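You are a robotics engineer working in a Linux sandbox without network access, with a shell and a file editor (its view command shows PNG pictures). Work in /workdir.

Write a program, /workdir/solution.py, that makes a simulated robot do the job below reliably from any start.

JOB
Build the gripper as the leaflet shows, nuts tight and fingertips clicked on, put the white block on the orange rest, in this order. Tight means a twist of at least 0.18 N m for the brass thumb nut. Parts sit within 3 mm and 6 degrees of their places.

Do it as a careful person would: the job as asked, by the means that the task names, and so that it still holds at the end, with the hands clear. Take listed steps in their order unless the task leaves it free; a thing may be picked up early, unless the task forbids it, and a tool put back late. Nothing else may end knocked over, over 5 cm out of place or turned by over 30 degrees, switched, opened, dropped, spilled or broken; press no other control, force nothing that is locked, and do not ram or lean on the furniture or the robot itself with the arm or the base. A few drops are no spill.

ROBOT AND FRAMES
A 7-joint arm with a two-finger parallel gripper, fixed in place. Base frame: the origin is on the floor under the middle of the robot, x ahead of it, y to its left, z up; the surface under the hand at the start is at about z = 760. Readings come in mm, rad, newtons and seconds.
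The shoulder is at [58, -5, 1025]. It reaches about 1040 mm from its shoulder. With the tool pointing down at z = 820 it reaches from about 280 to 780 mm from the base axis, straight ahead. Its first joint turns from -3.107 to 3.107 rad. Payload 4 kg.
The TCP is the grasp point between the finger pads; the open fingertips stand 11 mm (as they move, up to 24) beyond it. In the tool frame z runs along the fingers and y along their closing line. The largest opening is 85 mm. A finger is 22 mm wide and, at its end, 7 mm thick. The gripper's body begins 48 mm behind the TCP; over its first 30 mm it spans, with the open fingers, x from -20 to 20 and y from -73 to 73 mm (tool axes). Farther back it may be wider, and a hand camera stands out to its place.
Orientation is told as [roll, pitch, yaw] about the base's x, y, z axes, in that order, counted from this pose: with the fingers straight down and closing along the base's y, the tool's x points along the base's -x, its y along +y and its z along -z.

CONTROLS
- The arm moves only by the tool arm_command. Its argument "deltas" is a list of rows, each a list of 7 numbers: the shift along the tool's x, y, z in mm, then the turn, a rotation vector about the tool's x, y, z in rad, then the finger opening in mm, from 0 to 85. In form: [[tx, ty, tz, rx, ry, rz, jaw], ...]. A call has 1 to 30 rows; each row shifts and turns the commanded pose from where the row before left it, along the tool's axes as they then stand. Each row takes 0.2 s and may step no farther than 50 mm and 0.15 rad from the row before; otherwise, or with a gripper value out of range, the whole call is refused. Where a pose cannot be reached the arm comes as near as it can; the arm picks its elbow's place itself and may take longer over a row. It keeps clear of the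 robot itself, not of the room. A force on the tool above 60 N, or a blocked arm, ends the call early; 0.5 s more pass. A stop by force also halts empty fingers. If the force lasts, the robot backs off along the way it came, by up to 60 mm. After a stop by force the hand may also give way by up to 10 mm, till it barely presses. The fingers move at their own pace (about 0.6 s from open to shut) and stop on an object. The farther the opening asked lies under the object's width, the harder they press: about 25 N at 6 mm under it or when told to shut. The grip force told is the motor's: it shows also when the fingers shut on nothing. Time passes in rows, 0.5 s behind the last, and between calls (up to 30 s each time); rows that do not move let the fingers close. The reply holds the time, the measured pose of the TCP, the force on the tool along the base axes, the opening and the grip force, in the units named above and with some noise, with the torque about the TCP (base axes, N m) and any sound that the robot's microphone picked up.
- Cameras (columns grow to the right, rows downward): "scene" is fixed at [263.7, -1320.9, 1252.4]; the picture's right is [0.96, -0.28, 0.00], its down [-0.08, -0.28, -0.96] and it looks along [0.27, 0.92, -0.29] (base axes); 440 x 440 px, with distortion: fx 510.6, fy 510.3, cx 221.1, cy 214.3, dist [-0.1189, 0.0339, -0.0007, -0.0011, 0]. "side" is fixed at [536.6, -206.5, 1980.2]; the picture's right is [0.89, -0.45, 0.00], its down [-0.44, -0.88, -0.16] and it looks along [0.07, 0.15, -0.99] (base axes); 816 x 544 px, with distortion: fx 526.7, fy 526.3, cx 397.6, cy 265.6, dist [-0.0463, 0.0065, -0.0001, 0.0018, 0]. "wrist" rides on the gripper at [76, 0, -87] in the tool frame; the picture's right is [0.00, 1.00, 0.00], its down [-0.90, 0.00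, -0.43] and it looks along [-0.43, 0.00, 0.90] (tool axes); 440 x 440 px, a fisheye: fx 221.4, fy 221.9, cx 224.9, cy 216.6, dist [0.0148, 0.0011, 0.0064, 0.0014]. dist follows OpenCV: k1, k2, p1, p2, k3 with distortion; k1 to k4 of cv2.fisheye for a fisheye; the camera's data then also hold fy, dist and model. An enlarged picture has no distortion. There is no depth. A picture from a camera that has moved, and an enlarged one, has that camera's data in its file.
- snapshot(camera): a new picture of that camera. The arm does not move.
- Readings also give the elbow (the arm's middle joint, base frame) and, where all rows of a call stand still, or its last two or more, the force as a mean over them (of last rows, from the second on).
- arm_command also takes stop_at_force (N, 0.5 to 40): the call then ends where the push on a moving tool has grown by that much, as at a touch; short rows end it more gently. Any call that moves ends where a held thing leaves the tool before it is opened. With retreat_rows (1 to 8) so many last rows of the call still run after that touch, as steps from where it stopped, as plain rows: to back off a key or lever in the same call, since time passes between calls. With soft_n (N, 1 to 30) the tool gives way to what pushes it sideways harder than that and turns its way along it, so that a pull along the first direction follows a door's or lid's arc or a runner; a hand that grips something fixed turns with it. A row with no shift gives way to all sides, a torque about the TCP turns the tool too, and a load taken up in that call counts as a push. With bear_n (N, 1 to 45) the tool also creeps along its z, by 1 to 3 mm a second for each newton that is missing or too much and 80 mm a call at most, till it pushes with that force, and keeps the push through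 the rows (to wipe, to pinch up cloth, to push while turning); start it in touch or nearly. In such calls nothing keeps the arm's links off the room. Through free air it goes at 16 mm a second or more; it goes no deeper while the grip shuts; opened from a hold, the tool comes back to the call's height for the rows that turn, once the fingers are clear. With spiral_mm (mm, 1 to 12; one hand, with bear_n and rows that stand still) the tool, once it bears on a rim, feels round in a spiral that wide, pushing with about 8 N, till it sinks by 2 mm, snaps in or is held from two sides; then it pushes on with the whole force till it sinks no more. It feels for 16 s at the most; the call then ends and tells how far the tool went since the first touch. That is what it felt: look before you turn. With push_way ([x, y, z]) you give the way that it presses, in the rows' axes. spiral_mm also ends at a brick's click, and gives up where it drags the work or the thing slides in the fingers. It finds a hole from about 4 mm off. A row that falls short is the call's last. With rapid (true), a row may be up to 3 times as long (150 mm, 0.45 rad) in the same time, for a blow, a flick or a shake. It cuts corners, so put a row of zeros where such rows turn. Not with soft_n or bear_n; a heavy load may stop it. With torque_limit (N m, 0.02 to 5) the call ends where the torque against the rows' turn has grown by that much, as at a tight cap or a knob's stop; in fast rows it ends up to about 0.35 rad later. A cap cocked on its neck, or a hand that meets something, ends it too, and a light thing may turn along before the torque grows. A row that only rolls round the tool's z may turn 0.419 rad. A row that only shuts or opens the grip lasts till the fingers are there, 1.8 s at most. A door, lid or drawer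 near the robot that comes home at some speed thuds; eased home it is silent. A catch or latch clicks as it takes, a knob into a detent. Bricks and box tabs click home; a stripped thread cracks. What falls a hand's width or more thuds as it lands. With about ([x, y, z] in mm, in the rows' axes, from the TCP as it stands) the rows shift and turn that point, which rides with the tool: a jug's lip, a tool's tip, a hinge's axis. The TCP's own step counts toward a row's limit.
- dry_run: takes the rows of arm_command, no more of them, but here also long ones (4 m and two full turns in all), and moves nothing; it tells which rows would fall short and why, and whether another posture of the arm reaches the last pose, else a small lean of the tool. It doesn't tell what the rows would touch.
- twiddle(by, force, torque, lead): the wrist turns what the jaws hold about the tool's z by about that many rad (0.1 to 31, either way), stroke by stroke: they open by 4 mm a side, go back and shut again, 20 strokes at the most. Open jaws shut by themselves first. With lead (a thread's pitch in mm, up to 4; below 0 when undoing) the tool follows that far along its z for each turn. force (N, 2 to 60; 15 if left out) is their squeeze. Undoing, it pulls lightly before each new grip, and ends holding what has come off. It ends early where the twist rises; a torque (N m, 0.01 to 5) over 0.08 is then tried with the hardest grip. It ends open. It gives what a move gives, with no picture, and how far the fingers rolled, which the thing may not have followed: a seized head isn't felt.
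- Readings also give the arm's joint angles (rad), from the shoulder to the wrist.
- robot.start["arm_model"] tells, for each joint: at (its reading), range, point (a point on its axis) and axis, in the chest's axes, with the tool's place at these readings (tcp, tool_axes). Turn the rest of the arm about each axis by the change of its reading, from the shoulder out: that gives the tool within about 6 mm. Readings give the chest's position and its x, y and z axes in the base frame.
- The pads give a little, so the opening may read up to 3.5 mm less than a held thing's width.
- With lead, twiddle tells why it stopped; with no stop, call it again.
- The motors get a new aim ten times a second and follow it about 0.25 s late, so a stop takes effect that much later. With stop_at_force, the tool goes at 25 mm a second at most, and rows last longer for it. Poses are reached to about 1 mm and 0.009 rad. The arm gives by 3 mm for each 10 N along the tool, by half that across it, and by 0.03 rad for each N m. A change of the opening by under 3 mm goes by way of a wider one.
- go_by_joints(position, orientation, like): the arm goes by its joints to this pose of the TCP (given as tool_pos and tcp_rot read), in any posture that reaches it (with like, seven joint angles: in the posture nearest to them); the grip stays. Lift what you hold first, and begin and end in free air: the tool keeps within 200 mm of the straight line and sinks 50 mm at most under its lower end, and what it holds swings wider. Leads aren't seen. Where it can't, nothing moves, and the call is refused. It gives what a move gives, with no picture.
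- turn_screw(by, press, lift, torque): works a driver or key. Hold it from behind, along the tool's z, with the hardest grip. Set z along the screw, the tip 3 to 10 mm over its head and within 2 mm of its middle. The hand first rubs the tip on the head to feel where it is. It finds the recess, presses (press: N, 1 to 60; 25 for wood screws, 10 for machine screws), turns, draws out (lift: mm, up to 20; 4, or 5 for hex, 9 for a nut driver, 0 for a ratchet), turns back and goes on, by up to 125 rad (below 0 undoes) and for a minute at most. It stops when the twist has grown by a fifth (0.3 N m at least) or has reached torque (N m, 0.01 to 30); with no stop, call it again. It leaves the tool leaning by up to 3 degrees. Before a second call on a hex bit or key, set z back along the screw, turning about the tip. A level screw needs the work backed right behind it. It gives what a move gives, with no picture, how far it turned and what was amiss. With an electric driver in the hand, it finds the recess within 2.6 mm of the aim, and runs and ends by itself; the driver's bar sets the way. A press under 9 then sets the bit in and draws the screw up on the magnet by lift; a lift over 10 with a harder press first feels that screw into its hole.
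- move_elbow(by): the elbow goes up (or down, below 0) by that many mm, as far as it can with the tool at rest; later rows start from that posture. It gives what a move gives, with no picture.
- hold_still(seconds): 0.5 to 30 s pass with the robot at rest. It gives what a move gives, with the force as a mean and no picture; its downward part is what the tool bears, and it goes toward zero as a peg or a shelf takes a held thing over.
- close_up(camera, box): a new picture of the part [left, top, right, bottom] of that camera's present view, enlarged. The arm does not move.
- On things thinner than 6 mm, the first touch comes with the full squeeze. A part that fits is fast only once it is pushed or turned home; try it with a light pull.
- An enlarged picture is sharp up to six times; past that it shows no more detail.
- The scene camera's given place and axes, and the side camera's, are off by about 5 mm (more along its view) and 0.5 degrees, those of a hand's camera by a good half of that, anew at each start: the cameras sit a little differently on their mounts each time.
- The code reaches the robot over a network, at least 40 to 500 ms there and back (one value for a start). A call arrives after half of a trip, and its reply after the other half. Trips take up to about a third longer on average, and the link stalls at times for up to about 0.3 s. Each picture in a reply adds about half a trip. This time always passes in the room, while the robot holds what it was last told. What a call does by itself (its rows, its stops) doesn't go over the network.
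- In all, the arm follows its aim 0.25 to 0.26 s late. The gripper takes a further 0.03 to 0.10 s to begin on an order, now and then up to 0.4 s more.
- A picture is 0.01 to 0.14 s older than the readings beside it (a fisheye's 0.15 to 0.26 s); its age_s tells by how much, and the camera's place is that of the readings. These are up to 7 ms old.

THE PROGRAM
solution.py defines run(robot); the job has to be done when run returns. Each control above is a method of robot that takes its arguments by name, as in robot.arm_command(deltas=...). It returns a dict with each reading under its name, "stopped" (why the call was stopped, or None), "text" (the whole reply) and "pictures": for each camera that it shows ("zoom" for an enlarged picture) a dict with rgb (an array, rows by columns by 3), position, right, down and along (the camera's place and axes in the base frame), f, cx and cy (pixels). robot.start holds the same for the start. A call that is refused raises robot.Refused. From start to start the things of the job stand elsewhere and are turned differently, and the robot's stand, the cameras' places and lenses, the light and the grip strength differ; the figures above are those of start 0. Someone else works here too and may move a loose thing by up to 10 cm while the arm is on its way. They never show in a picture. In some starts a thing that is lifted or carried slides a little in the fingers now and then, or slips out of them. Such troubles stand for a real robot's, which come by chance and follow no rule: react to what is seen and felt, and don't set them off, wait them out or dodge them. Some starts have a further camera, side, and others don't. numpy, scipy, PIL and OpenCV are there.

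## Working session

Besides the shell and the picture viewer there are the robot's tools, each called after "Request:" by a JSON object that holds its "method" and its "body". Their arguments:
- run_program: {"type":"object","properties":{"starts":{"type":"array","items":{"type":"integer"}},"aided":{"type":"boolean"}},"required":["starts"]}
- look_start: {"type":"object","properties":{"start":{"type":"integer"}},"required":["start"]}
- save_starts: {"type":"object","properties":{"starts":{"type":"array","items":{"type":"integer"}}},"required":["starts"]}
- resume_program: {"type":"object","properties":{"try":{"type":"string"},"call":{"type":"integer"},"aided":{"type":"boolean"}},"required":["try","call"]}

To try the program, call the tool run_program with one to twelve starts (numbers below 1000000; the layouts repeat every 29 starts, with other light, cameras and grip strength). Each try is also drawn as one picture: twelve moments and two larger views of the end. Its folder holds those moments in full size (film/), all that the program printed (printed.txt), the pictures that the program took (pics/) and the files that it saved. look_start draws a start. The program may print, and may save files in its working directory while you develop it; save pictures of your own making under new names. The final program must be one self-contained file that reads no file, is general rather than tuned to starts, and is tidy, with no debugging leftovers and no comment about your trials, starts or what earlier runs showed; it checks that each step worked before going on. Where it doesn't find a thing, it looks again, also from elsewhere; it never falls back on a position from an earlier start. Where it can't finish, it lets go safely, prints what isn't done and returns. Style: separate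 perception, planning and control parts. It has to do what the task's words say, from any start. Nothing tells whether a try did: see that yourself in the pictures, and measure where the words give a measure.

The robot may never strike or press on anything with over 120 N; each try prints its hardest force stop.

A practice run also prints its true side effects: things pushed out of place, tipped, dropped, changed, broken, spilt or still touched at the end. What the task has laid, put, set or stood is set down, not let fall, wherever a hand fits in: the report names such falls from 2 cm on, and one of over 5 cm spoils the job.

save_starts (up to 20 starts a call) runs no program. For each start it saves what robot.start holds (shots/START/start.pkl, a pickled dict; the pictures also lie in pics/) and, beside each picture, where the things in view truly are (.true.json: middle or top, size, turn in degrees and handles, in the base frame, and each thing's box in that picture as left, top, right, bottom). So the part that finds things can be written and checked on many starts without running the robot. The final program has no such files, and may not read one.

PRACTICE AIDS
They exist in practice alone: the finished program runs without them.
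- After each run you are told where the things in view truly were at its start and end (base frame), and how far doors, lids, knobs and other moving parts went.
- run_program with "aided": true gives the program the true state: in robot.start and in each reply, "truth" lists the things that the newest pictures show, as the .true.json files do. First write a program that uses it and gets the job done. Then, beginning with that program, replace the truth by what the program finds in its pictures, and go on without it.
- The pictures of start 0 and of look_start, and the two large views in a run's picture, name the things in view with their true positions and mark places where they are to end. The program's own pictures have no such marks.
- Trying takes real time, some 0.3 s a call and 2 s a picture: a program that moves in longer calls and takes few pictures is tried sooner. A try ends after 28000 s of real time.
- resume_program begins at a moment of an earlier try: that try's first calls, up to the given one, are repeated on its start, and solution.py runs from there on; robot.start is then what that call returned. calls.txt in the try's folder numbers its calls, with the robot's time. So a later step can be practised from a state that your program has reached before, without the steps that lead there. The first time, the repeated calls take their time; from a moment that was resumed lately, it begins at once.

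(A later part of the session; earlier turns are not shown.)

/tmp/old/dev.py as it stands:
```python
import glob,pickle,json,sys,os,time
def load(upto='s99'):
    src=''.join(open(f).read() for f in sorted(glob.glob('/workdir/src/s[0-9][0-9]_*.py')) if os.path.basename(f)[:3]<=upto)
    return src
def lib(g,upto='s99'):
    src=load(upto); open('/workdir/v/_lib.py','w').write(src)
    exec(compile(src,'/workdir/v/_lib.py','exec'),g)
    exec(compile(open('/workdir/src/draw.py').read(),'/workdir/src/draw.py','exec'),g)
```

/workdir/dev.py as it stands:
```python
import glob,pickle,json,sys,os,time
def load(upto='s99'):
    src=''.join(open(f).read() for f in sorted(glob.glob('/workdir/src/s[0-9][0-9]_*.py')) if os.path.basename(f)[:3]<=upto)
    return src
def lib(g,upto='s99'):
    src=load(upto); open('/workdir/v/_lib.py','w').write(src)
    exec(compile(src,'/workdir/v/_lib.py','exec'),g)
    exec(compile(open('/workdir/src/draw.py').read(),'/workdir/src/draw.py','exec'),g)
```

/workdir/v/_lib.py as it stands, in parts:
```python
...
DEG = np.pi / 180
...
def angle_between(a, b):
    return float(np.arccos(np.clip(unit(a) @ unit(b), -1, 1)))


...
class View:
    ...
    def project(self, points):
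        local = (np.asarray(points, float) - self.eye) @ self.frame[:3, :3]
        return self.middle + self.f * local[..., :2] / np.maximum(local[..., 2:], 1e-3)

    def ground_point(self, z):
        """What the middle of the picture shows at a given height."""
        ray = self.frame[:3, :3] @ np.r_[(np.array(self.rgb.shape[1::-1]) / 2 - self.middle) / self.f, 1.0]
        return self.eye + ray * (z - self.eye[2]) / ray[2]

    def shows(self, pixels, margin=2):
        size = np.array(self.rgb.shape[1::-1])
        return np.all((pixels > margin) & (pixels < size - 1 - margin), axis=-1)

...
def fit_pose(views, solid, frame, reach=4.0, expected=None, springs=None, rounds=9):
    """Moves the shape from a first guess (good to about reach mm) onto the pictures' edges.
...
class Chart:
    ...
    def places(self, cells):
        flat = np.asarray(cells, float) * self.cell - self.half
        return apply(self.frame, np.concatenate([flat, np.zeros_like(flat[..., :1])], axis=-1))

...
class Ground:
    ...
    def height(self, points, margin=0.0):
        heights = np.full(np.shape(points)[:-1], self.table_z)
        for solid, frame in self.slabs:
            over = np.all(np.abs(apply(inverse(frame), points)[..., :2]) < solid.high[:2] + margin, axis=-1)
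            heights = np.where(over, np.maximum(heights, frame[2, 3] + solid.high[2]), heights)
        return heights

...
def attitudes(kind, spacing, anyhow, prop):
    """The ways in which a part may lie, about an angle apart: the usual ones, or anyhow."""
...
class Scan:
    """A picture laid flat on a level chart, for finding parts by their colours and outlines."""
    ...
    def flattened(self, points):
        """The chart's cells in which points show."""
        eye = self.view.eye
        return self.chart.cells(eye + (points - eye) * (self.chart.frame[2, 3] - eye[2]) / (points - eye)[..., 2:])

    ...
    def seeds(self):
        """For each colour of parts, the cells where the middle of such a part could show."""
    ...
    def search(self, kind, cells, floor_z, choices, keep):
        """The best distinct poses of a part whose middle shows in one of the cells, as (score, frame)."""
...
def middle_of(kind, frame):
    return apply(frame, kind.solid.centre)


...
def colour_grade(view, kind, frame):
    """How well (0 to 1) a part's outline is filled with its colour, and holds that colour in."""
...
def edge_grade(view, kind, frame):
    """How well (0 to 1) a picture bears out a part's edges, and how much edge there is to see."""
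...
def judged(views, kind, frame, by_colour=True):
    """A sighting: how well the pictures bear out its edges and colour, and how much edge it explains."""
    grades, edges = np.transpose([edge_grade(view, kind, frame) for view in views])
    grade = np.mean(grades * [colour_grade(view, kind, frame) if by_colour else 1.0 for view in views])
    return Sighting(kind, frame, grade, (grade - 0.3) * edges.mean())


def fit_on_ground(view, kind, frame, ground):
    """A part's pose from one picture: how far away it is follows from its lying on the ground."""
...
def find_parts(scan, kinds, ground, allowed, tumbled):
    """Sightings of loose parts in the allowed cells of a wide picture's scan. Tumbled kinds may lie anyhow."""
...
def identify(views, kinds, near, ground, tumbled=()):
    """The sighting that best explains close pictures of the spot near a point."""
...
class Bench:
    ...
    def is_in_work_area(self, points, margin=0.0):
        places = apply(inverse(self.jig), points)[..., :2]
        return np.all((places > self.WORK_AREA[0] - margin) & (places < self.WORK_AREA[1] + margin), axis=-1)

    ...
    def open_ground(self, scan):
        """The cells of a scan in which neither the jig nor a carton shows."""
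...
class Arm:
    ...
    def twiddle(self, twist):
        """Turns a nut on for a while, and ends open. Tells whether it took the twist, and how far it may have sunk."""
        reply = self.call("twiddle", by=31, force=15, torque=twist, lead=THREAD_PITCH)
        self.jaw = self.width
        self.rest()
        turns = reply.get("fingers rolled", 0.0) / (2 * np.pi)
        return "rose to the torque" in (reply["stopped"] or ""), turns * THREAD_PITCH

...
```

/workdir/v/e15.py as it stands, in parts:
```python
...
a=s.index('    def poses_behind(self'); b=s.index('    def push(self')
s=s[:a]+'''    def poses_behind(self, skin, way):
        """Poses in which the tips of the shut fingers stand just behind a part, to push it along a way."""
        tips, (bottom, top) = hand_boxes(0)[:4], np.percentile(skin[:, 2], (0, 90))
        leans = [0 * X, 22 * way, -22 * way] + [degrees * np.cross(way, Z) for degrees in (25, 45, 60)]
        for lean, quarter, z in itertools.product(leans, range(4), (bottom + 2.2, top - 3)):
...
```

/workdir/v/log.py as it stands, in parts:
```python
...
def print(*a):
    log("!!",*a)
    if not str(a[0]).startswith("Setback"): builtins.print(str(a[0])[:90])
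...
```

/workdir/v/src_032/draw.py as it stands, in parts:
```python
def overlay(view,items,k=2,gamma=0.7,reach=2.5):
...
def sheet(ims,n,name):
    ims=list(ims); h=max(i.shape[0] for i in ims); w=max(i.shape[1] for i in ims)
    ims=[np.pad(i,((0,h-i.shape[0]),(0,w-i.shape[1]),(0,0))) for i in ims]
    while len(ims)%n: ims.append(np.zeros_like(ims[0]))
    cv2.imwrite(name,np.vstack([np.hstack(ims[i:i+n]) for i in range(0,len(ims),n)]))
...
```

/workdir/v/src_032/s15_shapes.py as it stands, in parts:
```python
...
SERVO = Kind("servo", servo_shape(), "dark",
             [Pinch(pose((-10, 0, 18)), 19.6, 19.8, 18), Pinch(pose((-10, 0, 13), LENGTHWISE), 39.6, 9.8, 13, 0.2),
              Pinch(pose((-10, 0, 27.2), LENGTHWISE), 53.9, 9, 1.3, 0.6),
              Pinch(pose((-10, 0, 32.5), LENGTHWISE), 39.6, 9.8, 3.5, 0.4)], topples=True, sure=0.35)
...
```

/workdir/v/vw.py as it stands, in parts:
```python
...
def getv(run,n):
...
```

```bash
cd /workdir; sed -n '1,/^STEP 1 /p' runs/032_start116/log.txt | cut -c1-230; sed -n '/^STEP 14/,$p' runs/032_start116/log.txt | cut -c1-170; for d in runs/032_start1*; do echo "$(basename $d) $(grep -m1 'took' $d/log.txt | sed 's/.* g/g/') $(grep -h "twiddle" $d/log.txt | sed -E "s/.*'torque': (0.[0-9]+).* z([0-9.]+) .* w([0-9]+)\.[0-9] g[0-9]+ (the twist)?.*rolled': (-?[0-9]+).*/\1:\5\4/; s/the twist/T/; s/0.25://" | tr '\n' ' ')"; done
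```

```text
cal [ 497.3   33.1  762.9] -89.01 [-0.2 -1.8 -0.9] [0.73, 0.66, 0.67, 0.73, 0.61]
   #22 arm_com {'stop_at_force': 3} z851.9 F [-0.1 -0.3 -0.4] Tz -0.01 w0.1 g29 stopped in row 15: FORCE 
   #25 arm_com {'stop_at_force': 3} z852.1 F [-0.3 -0.2  0.9] Tz 0.02 w0.1 g29 stopped in row 10: FORCE 
cal [ 497.3   33.1  760.2] -89.02 [-0.2 -2.9  1.6] [0.73, 0.66, 0.67, 0.73, 0.61]
survey v19 cover 0.87; right finger 0.87; left finger 0.71; seven 0.69; link 0.84; six 0.66; link 0.73; fingertip 0.72; fingertip 0.76; spacer 0.82; thumb nut 0.77; left finger 0.41; spacer 0.84; link 0.41; thumb nut 0.56; link 0.
STEP 0 servo call 67 clock 117 real 370 cpu 46
  id v20 servo g0.11 [271. -51. 787.] t90  1s
  id v22 servo g0.14 [ 359.  147.  750.] t93  1s
survey v31 cover 0.86; right finger 0.87; left finger 0.72; six 0.68; seven 0.69; link 0.78; fingertip 0.71; link 0.69; fingertip 0.79; spacer 0.83; left finger 0.42; thumb nut 0.74; thumb nut 0.69; spacer 0.83; spacer 0.53; link 
  id v32 servo g0.15 [272. -48. 787.] t180  2s
  onjig v34 
survey v44 cover 0.89; right finger 0.85; left finger 0.72; seven 0.71; link 0.86; six 0.68; link 0.75; fingertip 0.70; fingertip 0.83; thumb nut 0.72; spacer 0.82; thumb nut 0.74; spacer 0.86; right finger 0.35; spacer 0.81; spac
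  id v45 servo g0.22 [274. -76. 791.] t173  1s
  id v47 servo g0.05 [ 261.  440.  789.] t120  1s
!! Setback in fitting the servo: no servo was found.
survey v56 cover 0.86; right finger 0.87; left finger 0.73; seven 0.69; link 0.83; link 0.76; six 0.66; fingertip 0.72; fingertip 0.79; spacer 0.81; thumb nut 0.77; thumb nut 0.69; left finger 0.40; spacer 0.83; link 0.44; spacer 
  id v57 servo g0.10 [ 518. -118.  799.] t180  2s
  id v59 servo g0.09 [ 367.  121.  738.] t171  2s
  id v61 servo g0.15 [272. -48. 786.] t180  2s
  onjig v63 
survey v73 right finger 0.87; cover 0.89; left finger 0.73; seven 0.71; link 0.86; six 0.66; link 0.74; fingertip 0.71; fingertip 0.84; thumb nut 0.77; spacer 0.83; thumb nut 0.71; spacer 0.88; servo 0.49; link 0.45; link 0.44; sp
  id v74 servo g0.53 [ 429.  501.  781.] t153  2s
  id v76 link g0.18 [ 433.  455.  788.] t79  2s
  id v78 link g0.12 [576. -77. 767.] t90  4s
  to_seat None
  to_mat 1.4(g0.3 s0.6 e0.5) w40 o51/47 lean 56/38 0s
!! Setback in fitting the servo: it is no longer where it was seen.
  id v82 servo g0.51 [ 429.  501.  781.] t153  2s
  id v84 link g0.18 [ 431.  454.  783.] t66  2s
  to_seat None
  to_mat 2.4(g0.9 s0.5 e1.0) w40 o51/47 lean 50/45 1s
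  confirm v86 d[ 0.2  1.2  0.1] r[ 0.  0. -0.] 
!! Setback in fitting the servo: the fingers did not get a good hold of it.
  id v88 servo g0.50 [ 415.  519.  783.] t0  2s
  id v90 link g0.19 [ 434.  446.  779.] t17  2s
  to_seat 0.4(g-0.0 s0.0 e0.4) w20 o31/27 lean 0/0 2s
  confirm v92 d[-0.6 -0.2  0. ] r[ 0.   0.   0.3] 
  took w20.2 g38
  hand v93 g0.60 d [-0.1 -0.1 -0.2] r [-0.2 -0.2 -0.1]  aim d[-0.5  0.2 -0.3] r[-0.1  0.1 -0. ]
  steer [-0.1 -0.2  0.1]
  slide [ 0.9 -0.6 -0.2] F [-1.2  0.5  3.5]
  hand v94 g0.60 d [ 0.  -0.1  0.1] r [-0.1  0.3 -0.2]  aim d[-0.2 -0.2 -1.5] r[ 0.1 -0.2 -0.1]
  inspect v95 g0.51 d[ 0.5  0.2  0. ] r[-0.  -0.   0.3] 
STEP 1 seven call 316 clock 675 real 1182 cpu 201
STEP 14 white block call 991 clock 2250 real 4216 cpu 388
  to_seat 0.9(g0.2 s0.1 e0.5) w24 o36/32 lean 7/8 0s
  confirm v239 d[-0.3 -0.1 -0. ] r[ 0.  0. -0.] 
  took w20.9 g8
   #999 arm_com {} z973.4 F [ 0.4  0.3  1. ] Tz 0.04 w19.2 g0 stopped in row 8: the held thing left the tool; the commanded pose is now the measured one 
!! Setback in fitting the white block: a move ended early (stopped in row 8: the held thing left the tool; the commanded pose is now the measured one).
  id v241 white block g0.17 [786. -69. 772.] t90  1s
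survey v253 link 0.44; spacer 0.56; thumb nut 0.44; spacer 0.48; servo 0.34; link 0.38; spacer 0.45; link 0.33; servo 0.32; link 0.33; link 0.32; thumb nut 0.33; link 0.3
  to_seat 0.8(g0.2 s0.1 e0.5) w24 o36/32 lean 7/8 0s
  confirm v254 d[ 0.2 -0.   0. ] r[ 0.  0. -0.] 
  took w21.2 g8
  hand v255 g0.91 d [-0.2 -0.9  0.2] r [ 0.1 -0.4 -1.4]  aim d[ 0.  -0.3 -0.5] r[ 0.  -0.1  0.1]
  steer [ 0.3  0.2 -0.1]
  slide [-1.   0.5 -0.4] F [ 0.5 -0.2  3.8]
  hand v256 g0.90 d [ 0.1  0.  -0.4] r [ 0.   0.1 -0. ]  aim d[ 0.5 -0.5 -1.7] r[-0.1 -0.1 -0.1]
  nudge [ 0.9 -0.6  0. ] F [-0.7  0.7  4.1]
  inspect v257 g0.90 d[-1.2  0.9  0. ] r[ 0.   0.  -0.8] 
!! The gripper is built and the block is on its rest.
END call 1069 clock 2364 real 4517 cpu 396
032_start112 g26 16 15 5T 16 15 5T 
032_start113 g30 16 15 5T 16 15 5T 
032_start114 g37 15 15 6T 16 15 5T 
032_start115 g24 16 15 6T 16 15 5T 
032_start116 g38 16 15 5T 16 15 5T 
032_start117 g36 16 15 5T 16 15 5T 
032_start118 g25 16 15 5T 16 15 8T 
032_start119 g27 16 15 5T 16 15 5T 
032_start120 g24 16 15 6T 16 15 5T 
032_start121 g27 16 15 5T 16 15 5T 
032_start122 g37 15 15 6T 16 15 6T 
032_start123 g39 16 15 5T 16 15 5T 
```

```bash
cd /workdir && grep -h -A1 "^STEP 1[23]" runs/03[012]*/log.txt | grep inspect | sed -E 's/.* g([0-9.]+) .*/\1/' | sort -n | head -8 | tr '\n' ' '; echo; sed -n '/^STEP 13/,/^STEP 14/p' runs/032_start116/log.txt | cut -c1-150; sed -n 1,58p src/s20_view.py
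```

```text
0.64 0.66 0.67 0.67 0.67 0.68 0.69 0.69 
STEP 13 fingertip call 937 clock 2174 real 4004 cpu 380
  inspect v228 g0.69 d[ 0.5  0.4  0. ] r[ 0.   0.  -0.1] 
  id v230 fingertip g0.63 [ 571. -338.  779.] t0  2s
  to_seat 0.0(g0.0 s0.0 e0.0) w22 o33/29 lean 0/0 0s
  confirm v232 d[ 0.1 -0.1 -0. ] r[-0.  -0.  -0.3] 
  took w21.8 g38
  hand v233 g0.78 d [-0.1 -0.1  0. ] r [ 0.1  0.  -0.2]  aim d[ 0.3  0.5 -0.2] r[ 0.3 -0.2 -0.1]
  steer [-1.2  0.1  0.1]
   #965 arm_com {'stop_at_force': 5} z864.5 F [ 0.2  0.2 -1.3] Tz 0.00 w21.8 g38 stopped in row 7: FORCE; 
  slide [-1.8 -0.9  0.1] F [-0.5 -1.   0. ]
  hand v234 g0.79 d [-0.  -0.1  0. ] r [ 0.  -0.  -0.1]  aim d[ 0.2 -0.5 -0.1] r[ 0.3 -0.2  0.2]
  misfit 0.74
  hand v235 g0.78 d [ 0.  0.  0.] r [-0.   0.   0.1]  aim d[ 0.8 -0.1  0. ] r[-0.1 -0.1  0. ]
  steer [-0.1 -0.7 -0.3]
   #977 arm_com {'stop_at_force': 5} z865.0 F [ 0.  -0.5  0.7] Tz -0.01 w21.8 g38 stopped in row 6: FORCE; 
  slide [ 1.  -1.4  0.4] F [ 0.4  0.3  0.3]
  hand v236 g0.75 d [-0. -0.  0.] r [ 0. -0.  0.]  aim d[-0.4  0.6 -0. ] r[-0.1 -0.2  0.1]
  misfit 0.62
   #981 arm_com {} z859.6 F [-1.6 -0.9  6.7] Tz 0.01 w21.8 g38  {'heard': 'snap'}
  clicked [ 0.2  0.4  1. ]
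  nudge [-0.5  0.2 -1. ] F [-0.1 -0.2 -0.9]
  inspect v237 g0.71 d[-0.4 -0.1  0. ] r[ 0.   0.  -0.2] 
  to_seat 0.0(g0.0 s0.0 e0.0) w22 o33/29 lean 0/0 0s
STEP 14 white block call 991 clock 2250 real 4216 cpu 388

# ======================================================================================
# Perception: pictures and the fit of a shape to their edges
# ======================================================================================

def camera_pose(picture):
    axes = np.column_stack([picture["right"], picture["down"], picture["along"]])
    return pose(picture["position"], Rotation.from_matrix(axes).as_matrix())


class View:
    """An enlarged (pinhole) picture with its camera's pose, and what stood in its way."""

    def __init__(self, picture, mount=None, blockers=()):
        self.rgb = np.ascontiguousarray(picture["rgb"])
        self.f, self.middle = picture["f"], np.array([picture["cx"], picture["cy"]], float)
        self.told = camera_pose(picture)
        self.frame = self.told if mount is None else self.told @ mount
        self.blockers = list(blockers)
        self._slopes = None

    def coarsen(self, point, size):
        """Shrinks the picture if its pixels at a point are finer than a size."""
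        scale = self.pixel_size(point) / size
        if scale < 1:
            self.rgb = cv2.resize(self.rgb, None, fx=scale, fy=scale, interpolation=cv2.INTER_AREA)
            self.f, self.middle = self.f * scale, (self.middle + 0.5) * scale - 0.5

    @property
    def eye(self):
        return self.frame[:3, 3]

    def project(self, points):
        local = (np.asarray(points, float) - self.eye) @ self.frame[:3, :3]
        return self.middle + self.f * local[..., :2] / np.maximum(local[..., 2:], 1e-3)

    def ground_point(self, z):
        """What the middle of the picture shows at a given height."""
        ray = self.frame[:3, :3] @ np.r_[(np.array(self.rgb.shape[1::-1]) / 2 - self.middle) / self.f, 1.0]
        return self.eye + ray * (z - self.eye[2]) / ray[2]

    def shows(self, pixels, margin=2):
        size = np.array(self.rgb.shape[1::-1])
        return np.all((pixels > margin) & (pixels < size - 1 - margin), axis=-1)

    def blocked(self, points):
        hidden = np.zeros(len(points), bool)
        for solid, frame in self.blockers:
            back = inverse(frame)
            hidden |= solid.hides(apply(back, points), apply(back, self.eye))
        return hidden

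    def pixel_size(self, point):
        return float((point - self.eye) @ self.frame[:3, 2]) / self.f

    def slopes(self):
        """Colour gradients along columns and rows, and the local brightness."""
        if self._slopes is None:
```

```bash
cd /workdir && cat > v/q7.py <<'EOF'
from vw import *
p=np.array([429,505,789.])
for n in list(range(7,20))+list(range(23,32))+list(range(36,45))+list(range(48,57))+list(range(65,74)):
    v=getv('032_start116',n); px=v.project(p)
    if v.shows(px,0): print(n,px,v.rgb.shape[:2],end='; ')
EOF
./py v/q7.py; K=0.9 ./py v/vw.py 032_start116 74 75 81r 86
```

```text
8 [228.6 233.9] (440, 440); 25 [228.6 233.9] (440, 440); 38 [304.8 231.3] (440, 440); 50 [228.1 232.3] (440, 440); 67 [305.2 231.7] (440, 440); 
```

View /workdir/v/a.png

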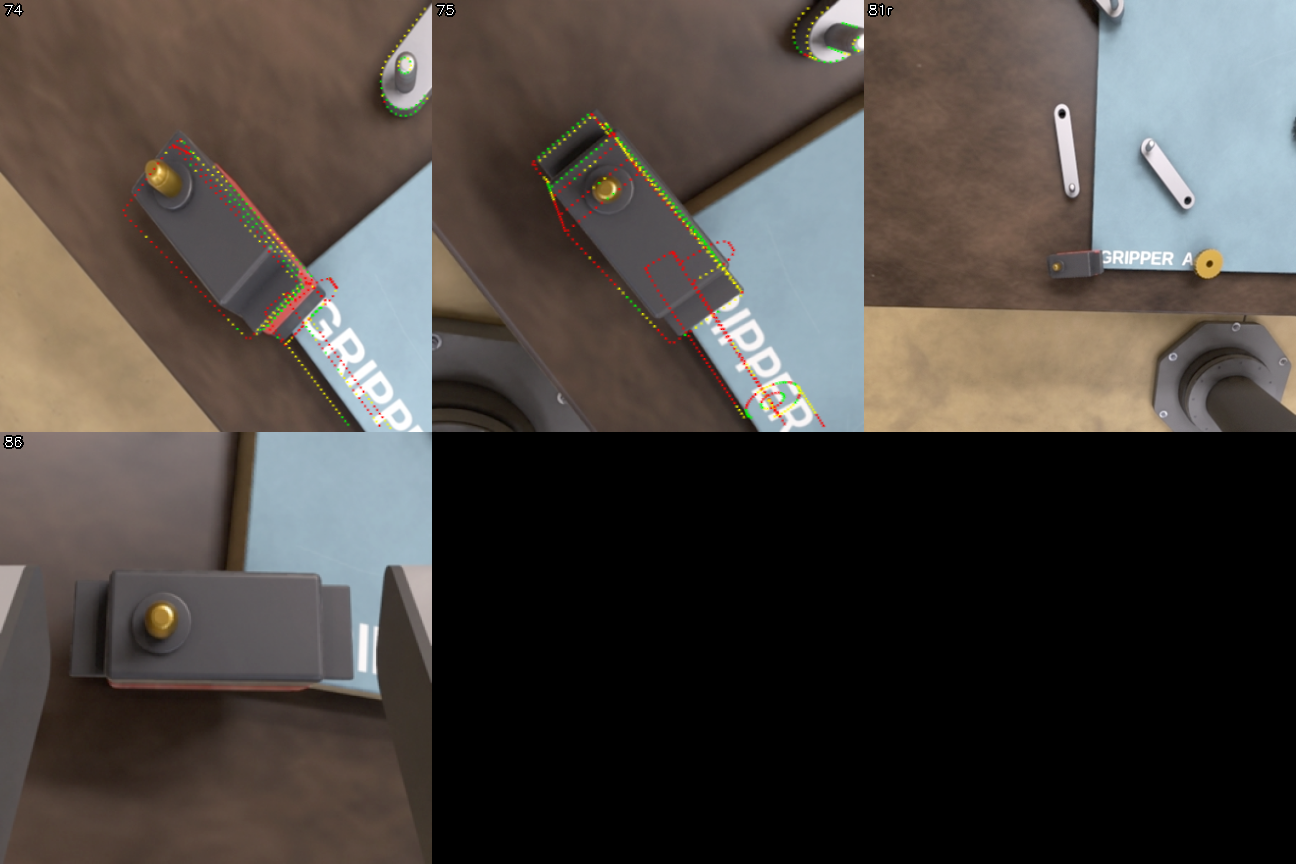

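```bash
cd /workdir && cat > v/q8.py <<'EOF'
from vw import *
b='032_start116'; p=np.array([429,505,789.])
vs=[getv(b,n) for n in (74,75)]; B=vs[0].B
s=identify(vs,[SERVO],p,B.ground,()); print('untumbled',s.grade,s.evidence,middle_of(SERVO,s.frame),angle_between(s.frame[:3,2],Z)/DEG)
s2=identify(vs,[SERVO],p,B.ground,[SERVO]); print('tumbled',s2.grade,s2.evidence,middle_of(SERVO,s2.frame),angle_between(s2.frame[:3,2],Z)/DEG)
ims=[overlay(v,[(SERVO.solid,s.frame)],k=1) for v in vs]
for n in (8,25,38,50,67):
    v=getv(b,n); B=getv(b,20).B; scan=Scan(v,v.ground_point(B.ground.table_z+12),250)
    c=np.rint(scan.flattened(p[None])[0]).astype(int); sl=np.s_[c[1]-45:c[1]+45,c[0]-45:c[0]+45]
    allowed=B.open_ground(scan)&B.is_in_work_area(scan.chart.points,20)
    f=find_parts(scan,[SERVO],B.ground,allowed,())
    cells=np.argwhere(np.linalg.norm(scan.chart.points[...,:2]-scan.chart.places(c)[:2],axis=2)[::3,::3]<9)[:,::-1]*3
    g=scan.search(SERVO,cells,float(B.ground.height(p)),attitudes(SERVO,28*DEG,False,12.),keep=3)
    j=judged([v],SERVO,fit_pose([v],SERVO.solid,s.frame,2.5,springs=np.diag([0,0,10,1e4,1e4,0])))
    print(n,'seeds',scan.seeds['dark'][sl].sum(),'at',scan.seeds['dark'][c[1],c[0]],[('%.2f'%x.grade,middle_of(SERVO,x.frame).round()) for x in f],'search',['%.2f/%.2f'%(a,judged([v],SERVO,fit_on_ground(v,SERVO,fr,B.ground)).grade) for a,fr in g],'true %.2f edge %.2f col %.2f'%(j.grade,edge_grade(v,SERVO,j.frame)[0],colour_grade(v,SERVO,j.frame)))
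    im=scan.rgb[sl].copy(); m=scan.seeds['dark'][sl]; im2=im.copy(); im2[m]=(im2[m]*0.6+(0,100,0)).astype(np.uint8)
    if n in (8,38): ims+= [cv2.resize(x,(400,400),interpolation=cv2.INTER_CUBIC) for x in (im,im2)]
sheet([cv2.resize(i,(400,400)) for i in ims],3,'v/a.png')
EOF
./py v/q8.py; grep -n "def servo_shape" -A12 src/s15_shapes.py
```

```text
untumbled 0.5273714978833317 72.38596480263773 [428.5 505.9 789.4] 23.25613324195851
tumbled 0.529309530570836 55.97610525706088 [428.9 501.  781.3] 153.32157758440263
8 seeds 989 at True [('0.49', array([431., 497., 788.]))] search ['0.52/0.49', '0.50/0.33', '0.49/0.49'] true 0.46 edge 0.47 col 0.97
25 seeds 998 at True [('0.47', array([429., 496., 789.]))] search ['0.52/0.47', '0.50/0.42', '0.48/0.36'] true 0.47 edge 0.48 col 0.97
38 seeds 857 at True [('0.34', array([428., 499., 788.])), ('0.32', array([262., 438., 791.]))] search ['0.51/0.40', '0.51/0.34', '0.48/0.32'] true 0.52 edge 0.52 col 1.00
50 seeds 965 at True [('0.50', array([430., 496., 789.]))] search ['0.52/0.48', '0.51/0.33', '0.50/0.42'] true 0.47 edge 0.48 col 0.97
67 seeds 898 at True [('0.39', array([427., 508., 790.]))] search ['0.51/0.42', '0.50/0.36', '0.49/0.37'] true 0.50 edge 0.50 col 1.00
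39:def servo_shape():
40-    body = rectangle(-29.8, 9.8, -9.8, 9.8)
41-    servo = Solid().prism(body, 0, 36, bottom=1).rim(body, 9.1, 0).rim(body, 20.3, 0)
42-    servo.prism(rectangle(-36.9, -29.8, -9, 9), 26, 28.5).prism(rectangle(9.8, 17, -9, 9), 26, 28.5)
43-    return servo.pin(0, 0, 5.5, 36, 38.2).pin(0, 0, 2.95, 38.2, 45.7, 1.7, 1.8).done()
44-
45-
46-def gear_arm_shape(teeth):
47-    root = 15.4
48-    angle = neck = np.degrees(np.arcsin(6.5 / root))
49-    outline = arc(ARM_LENGTH, 0, 6.5, -90, 90)
50-    for tooth in teeth:
51-        flank = [(15.34, -1.4, 0), (17.8, -1.07, 0), (19.73, -0.43, 0), (19.73, 0.43, 0), (17.8, 1.07, 0)]
```

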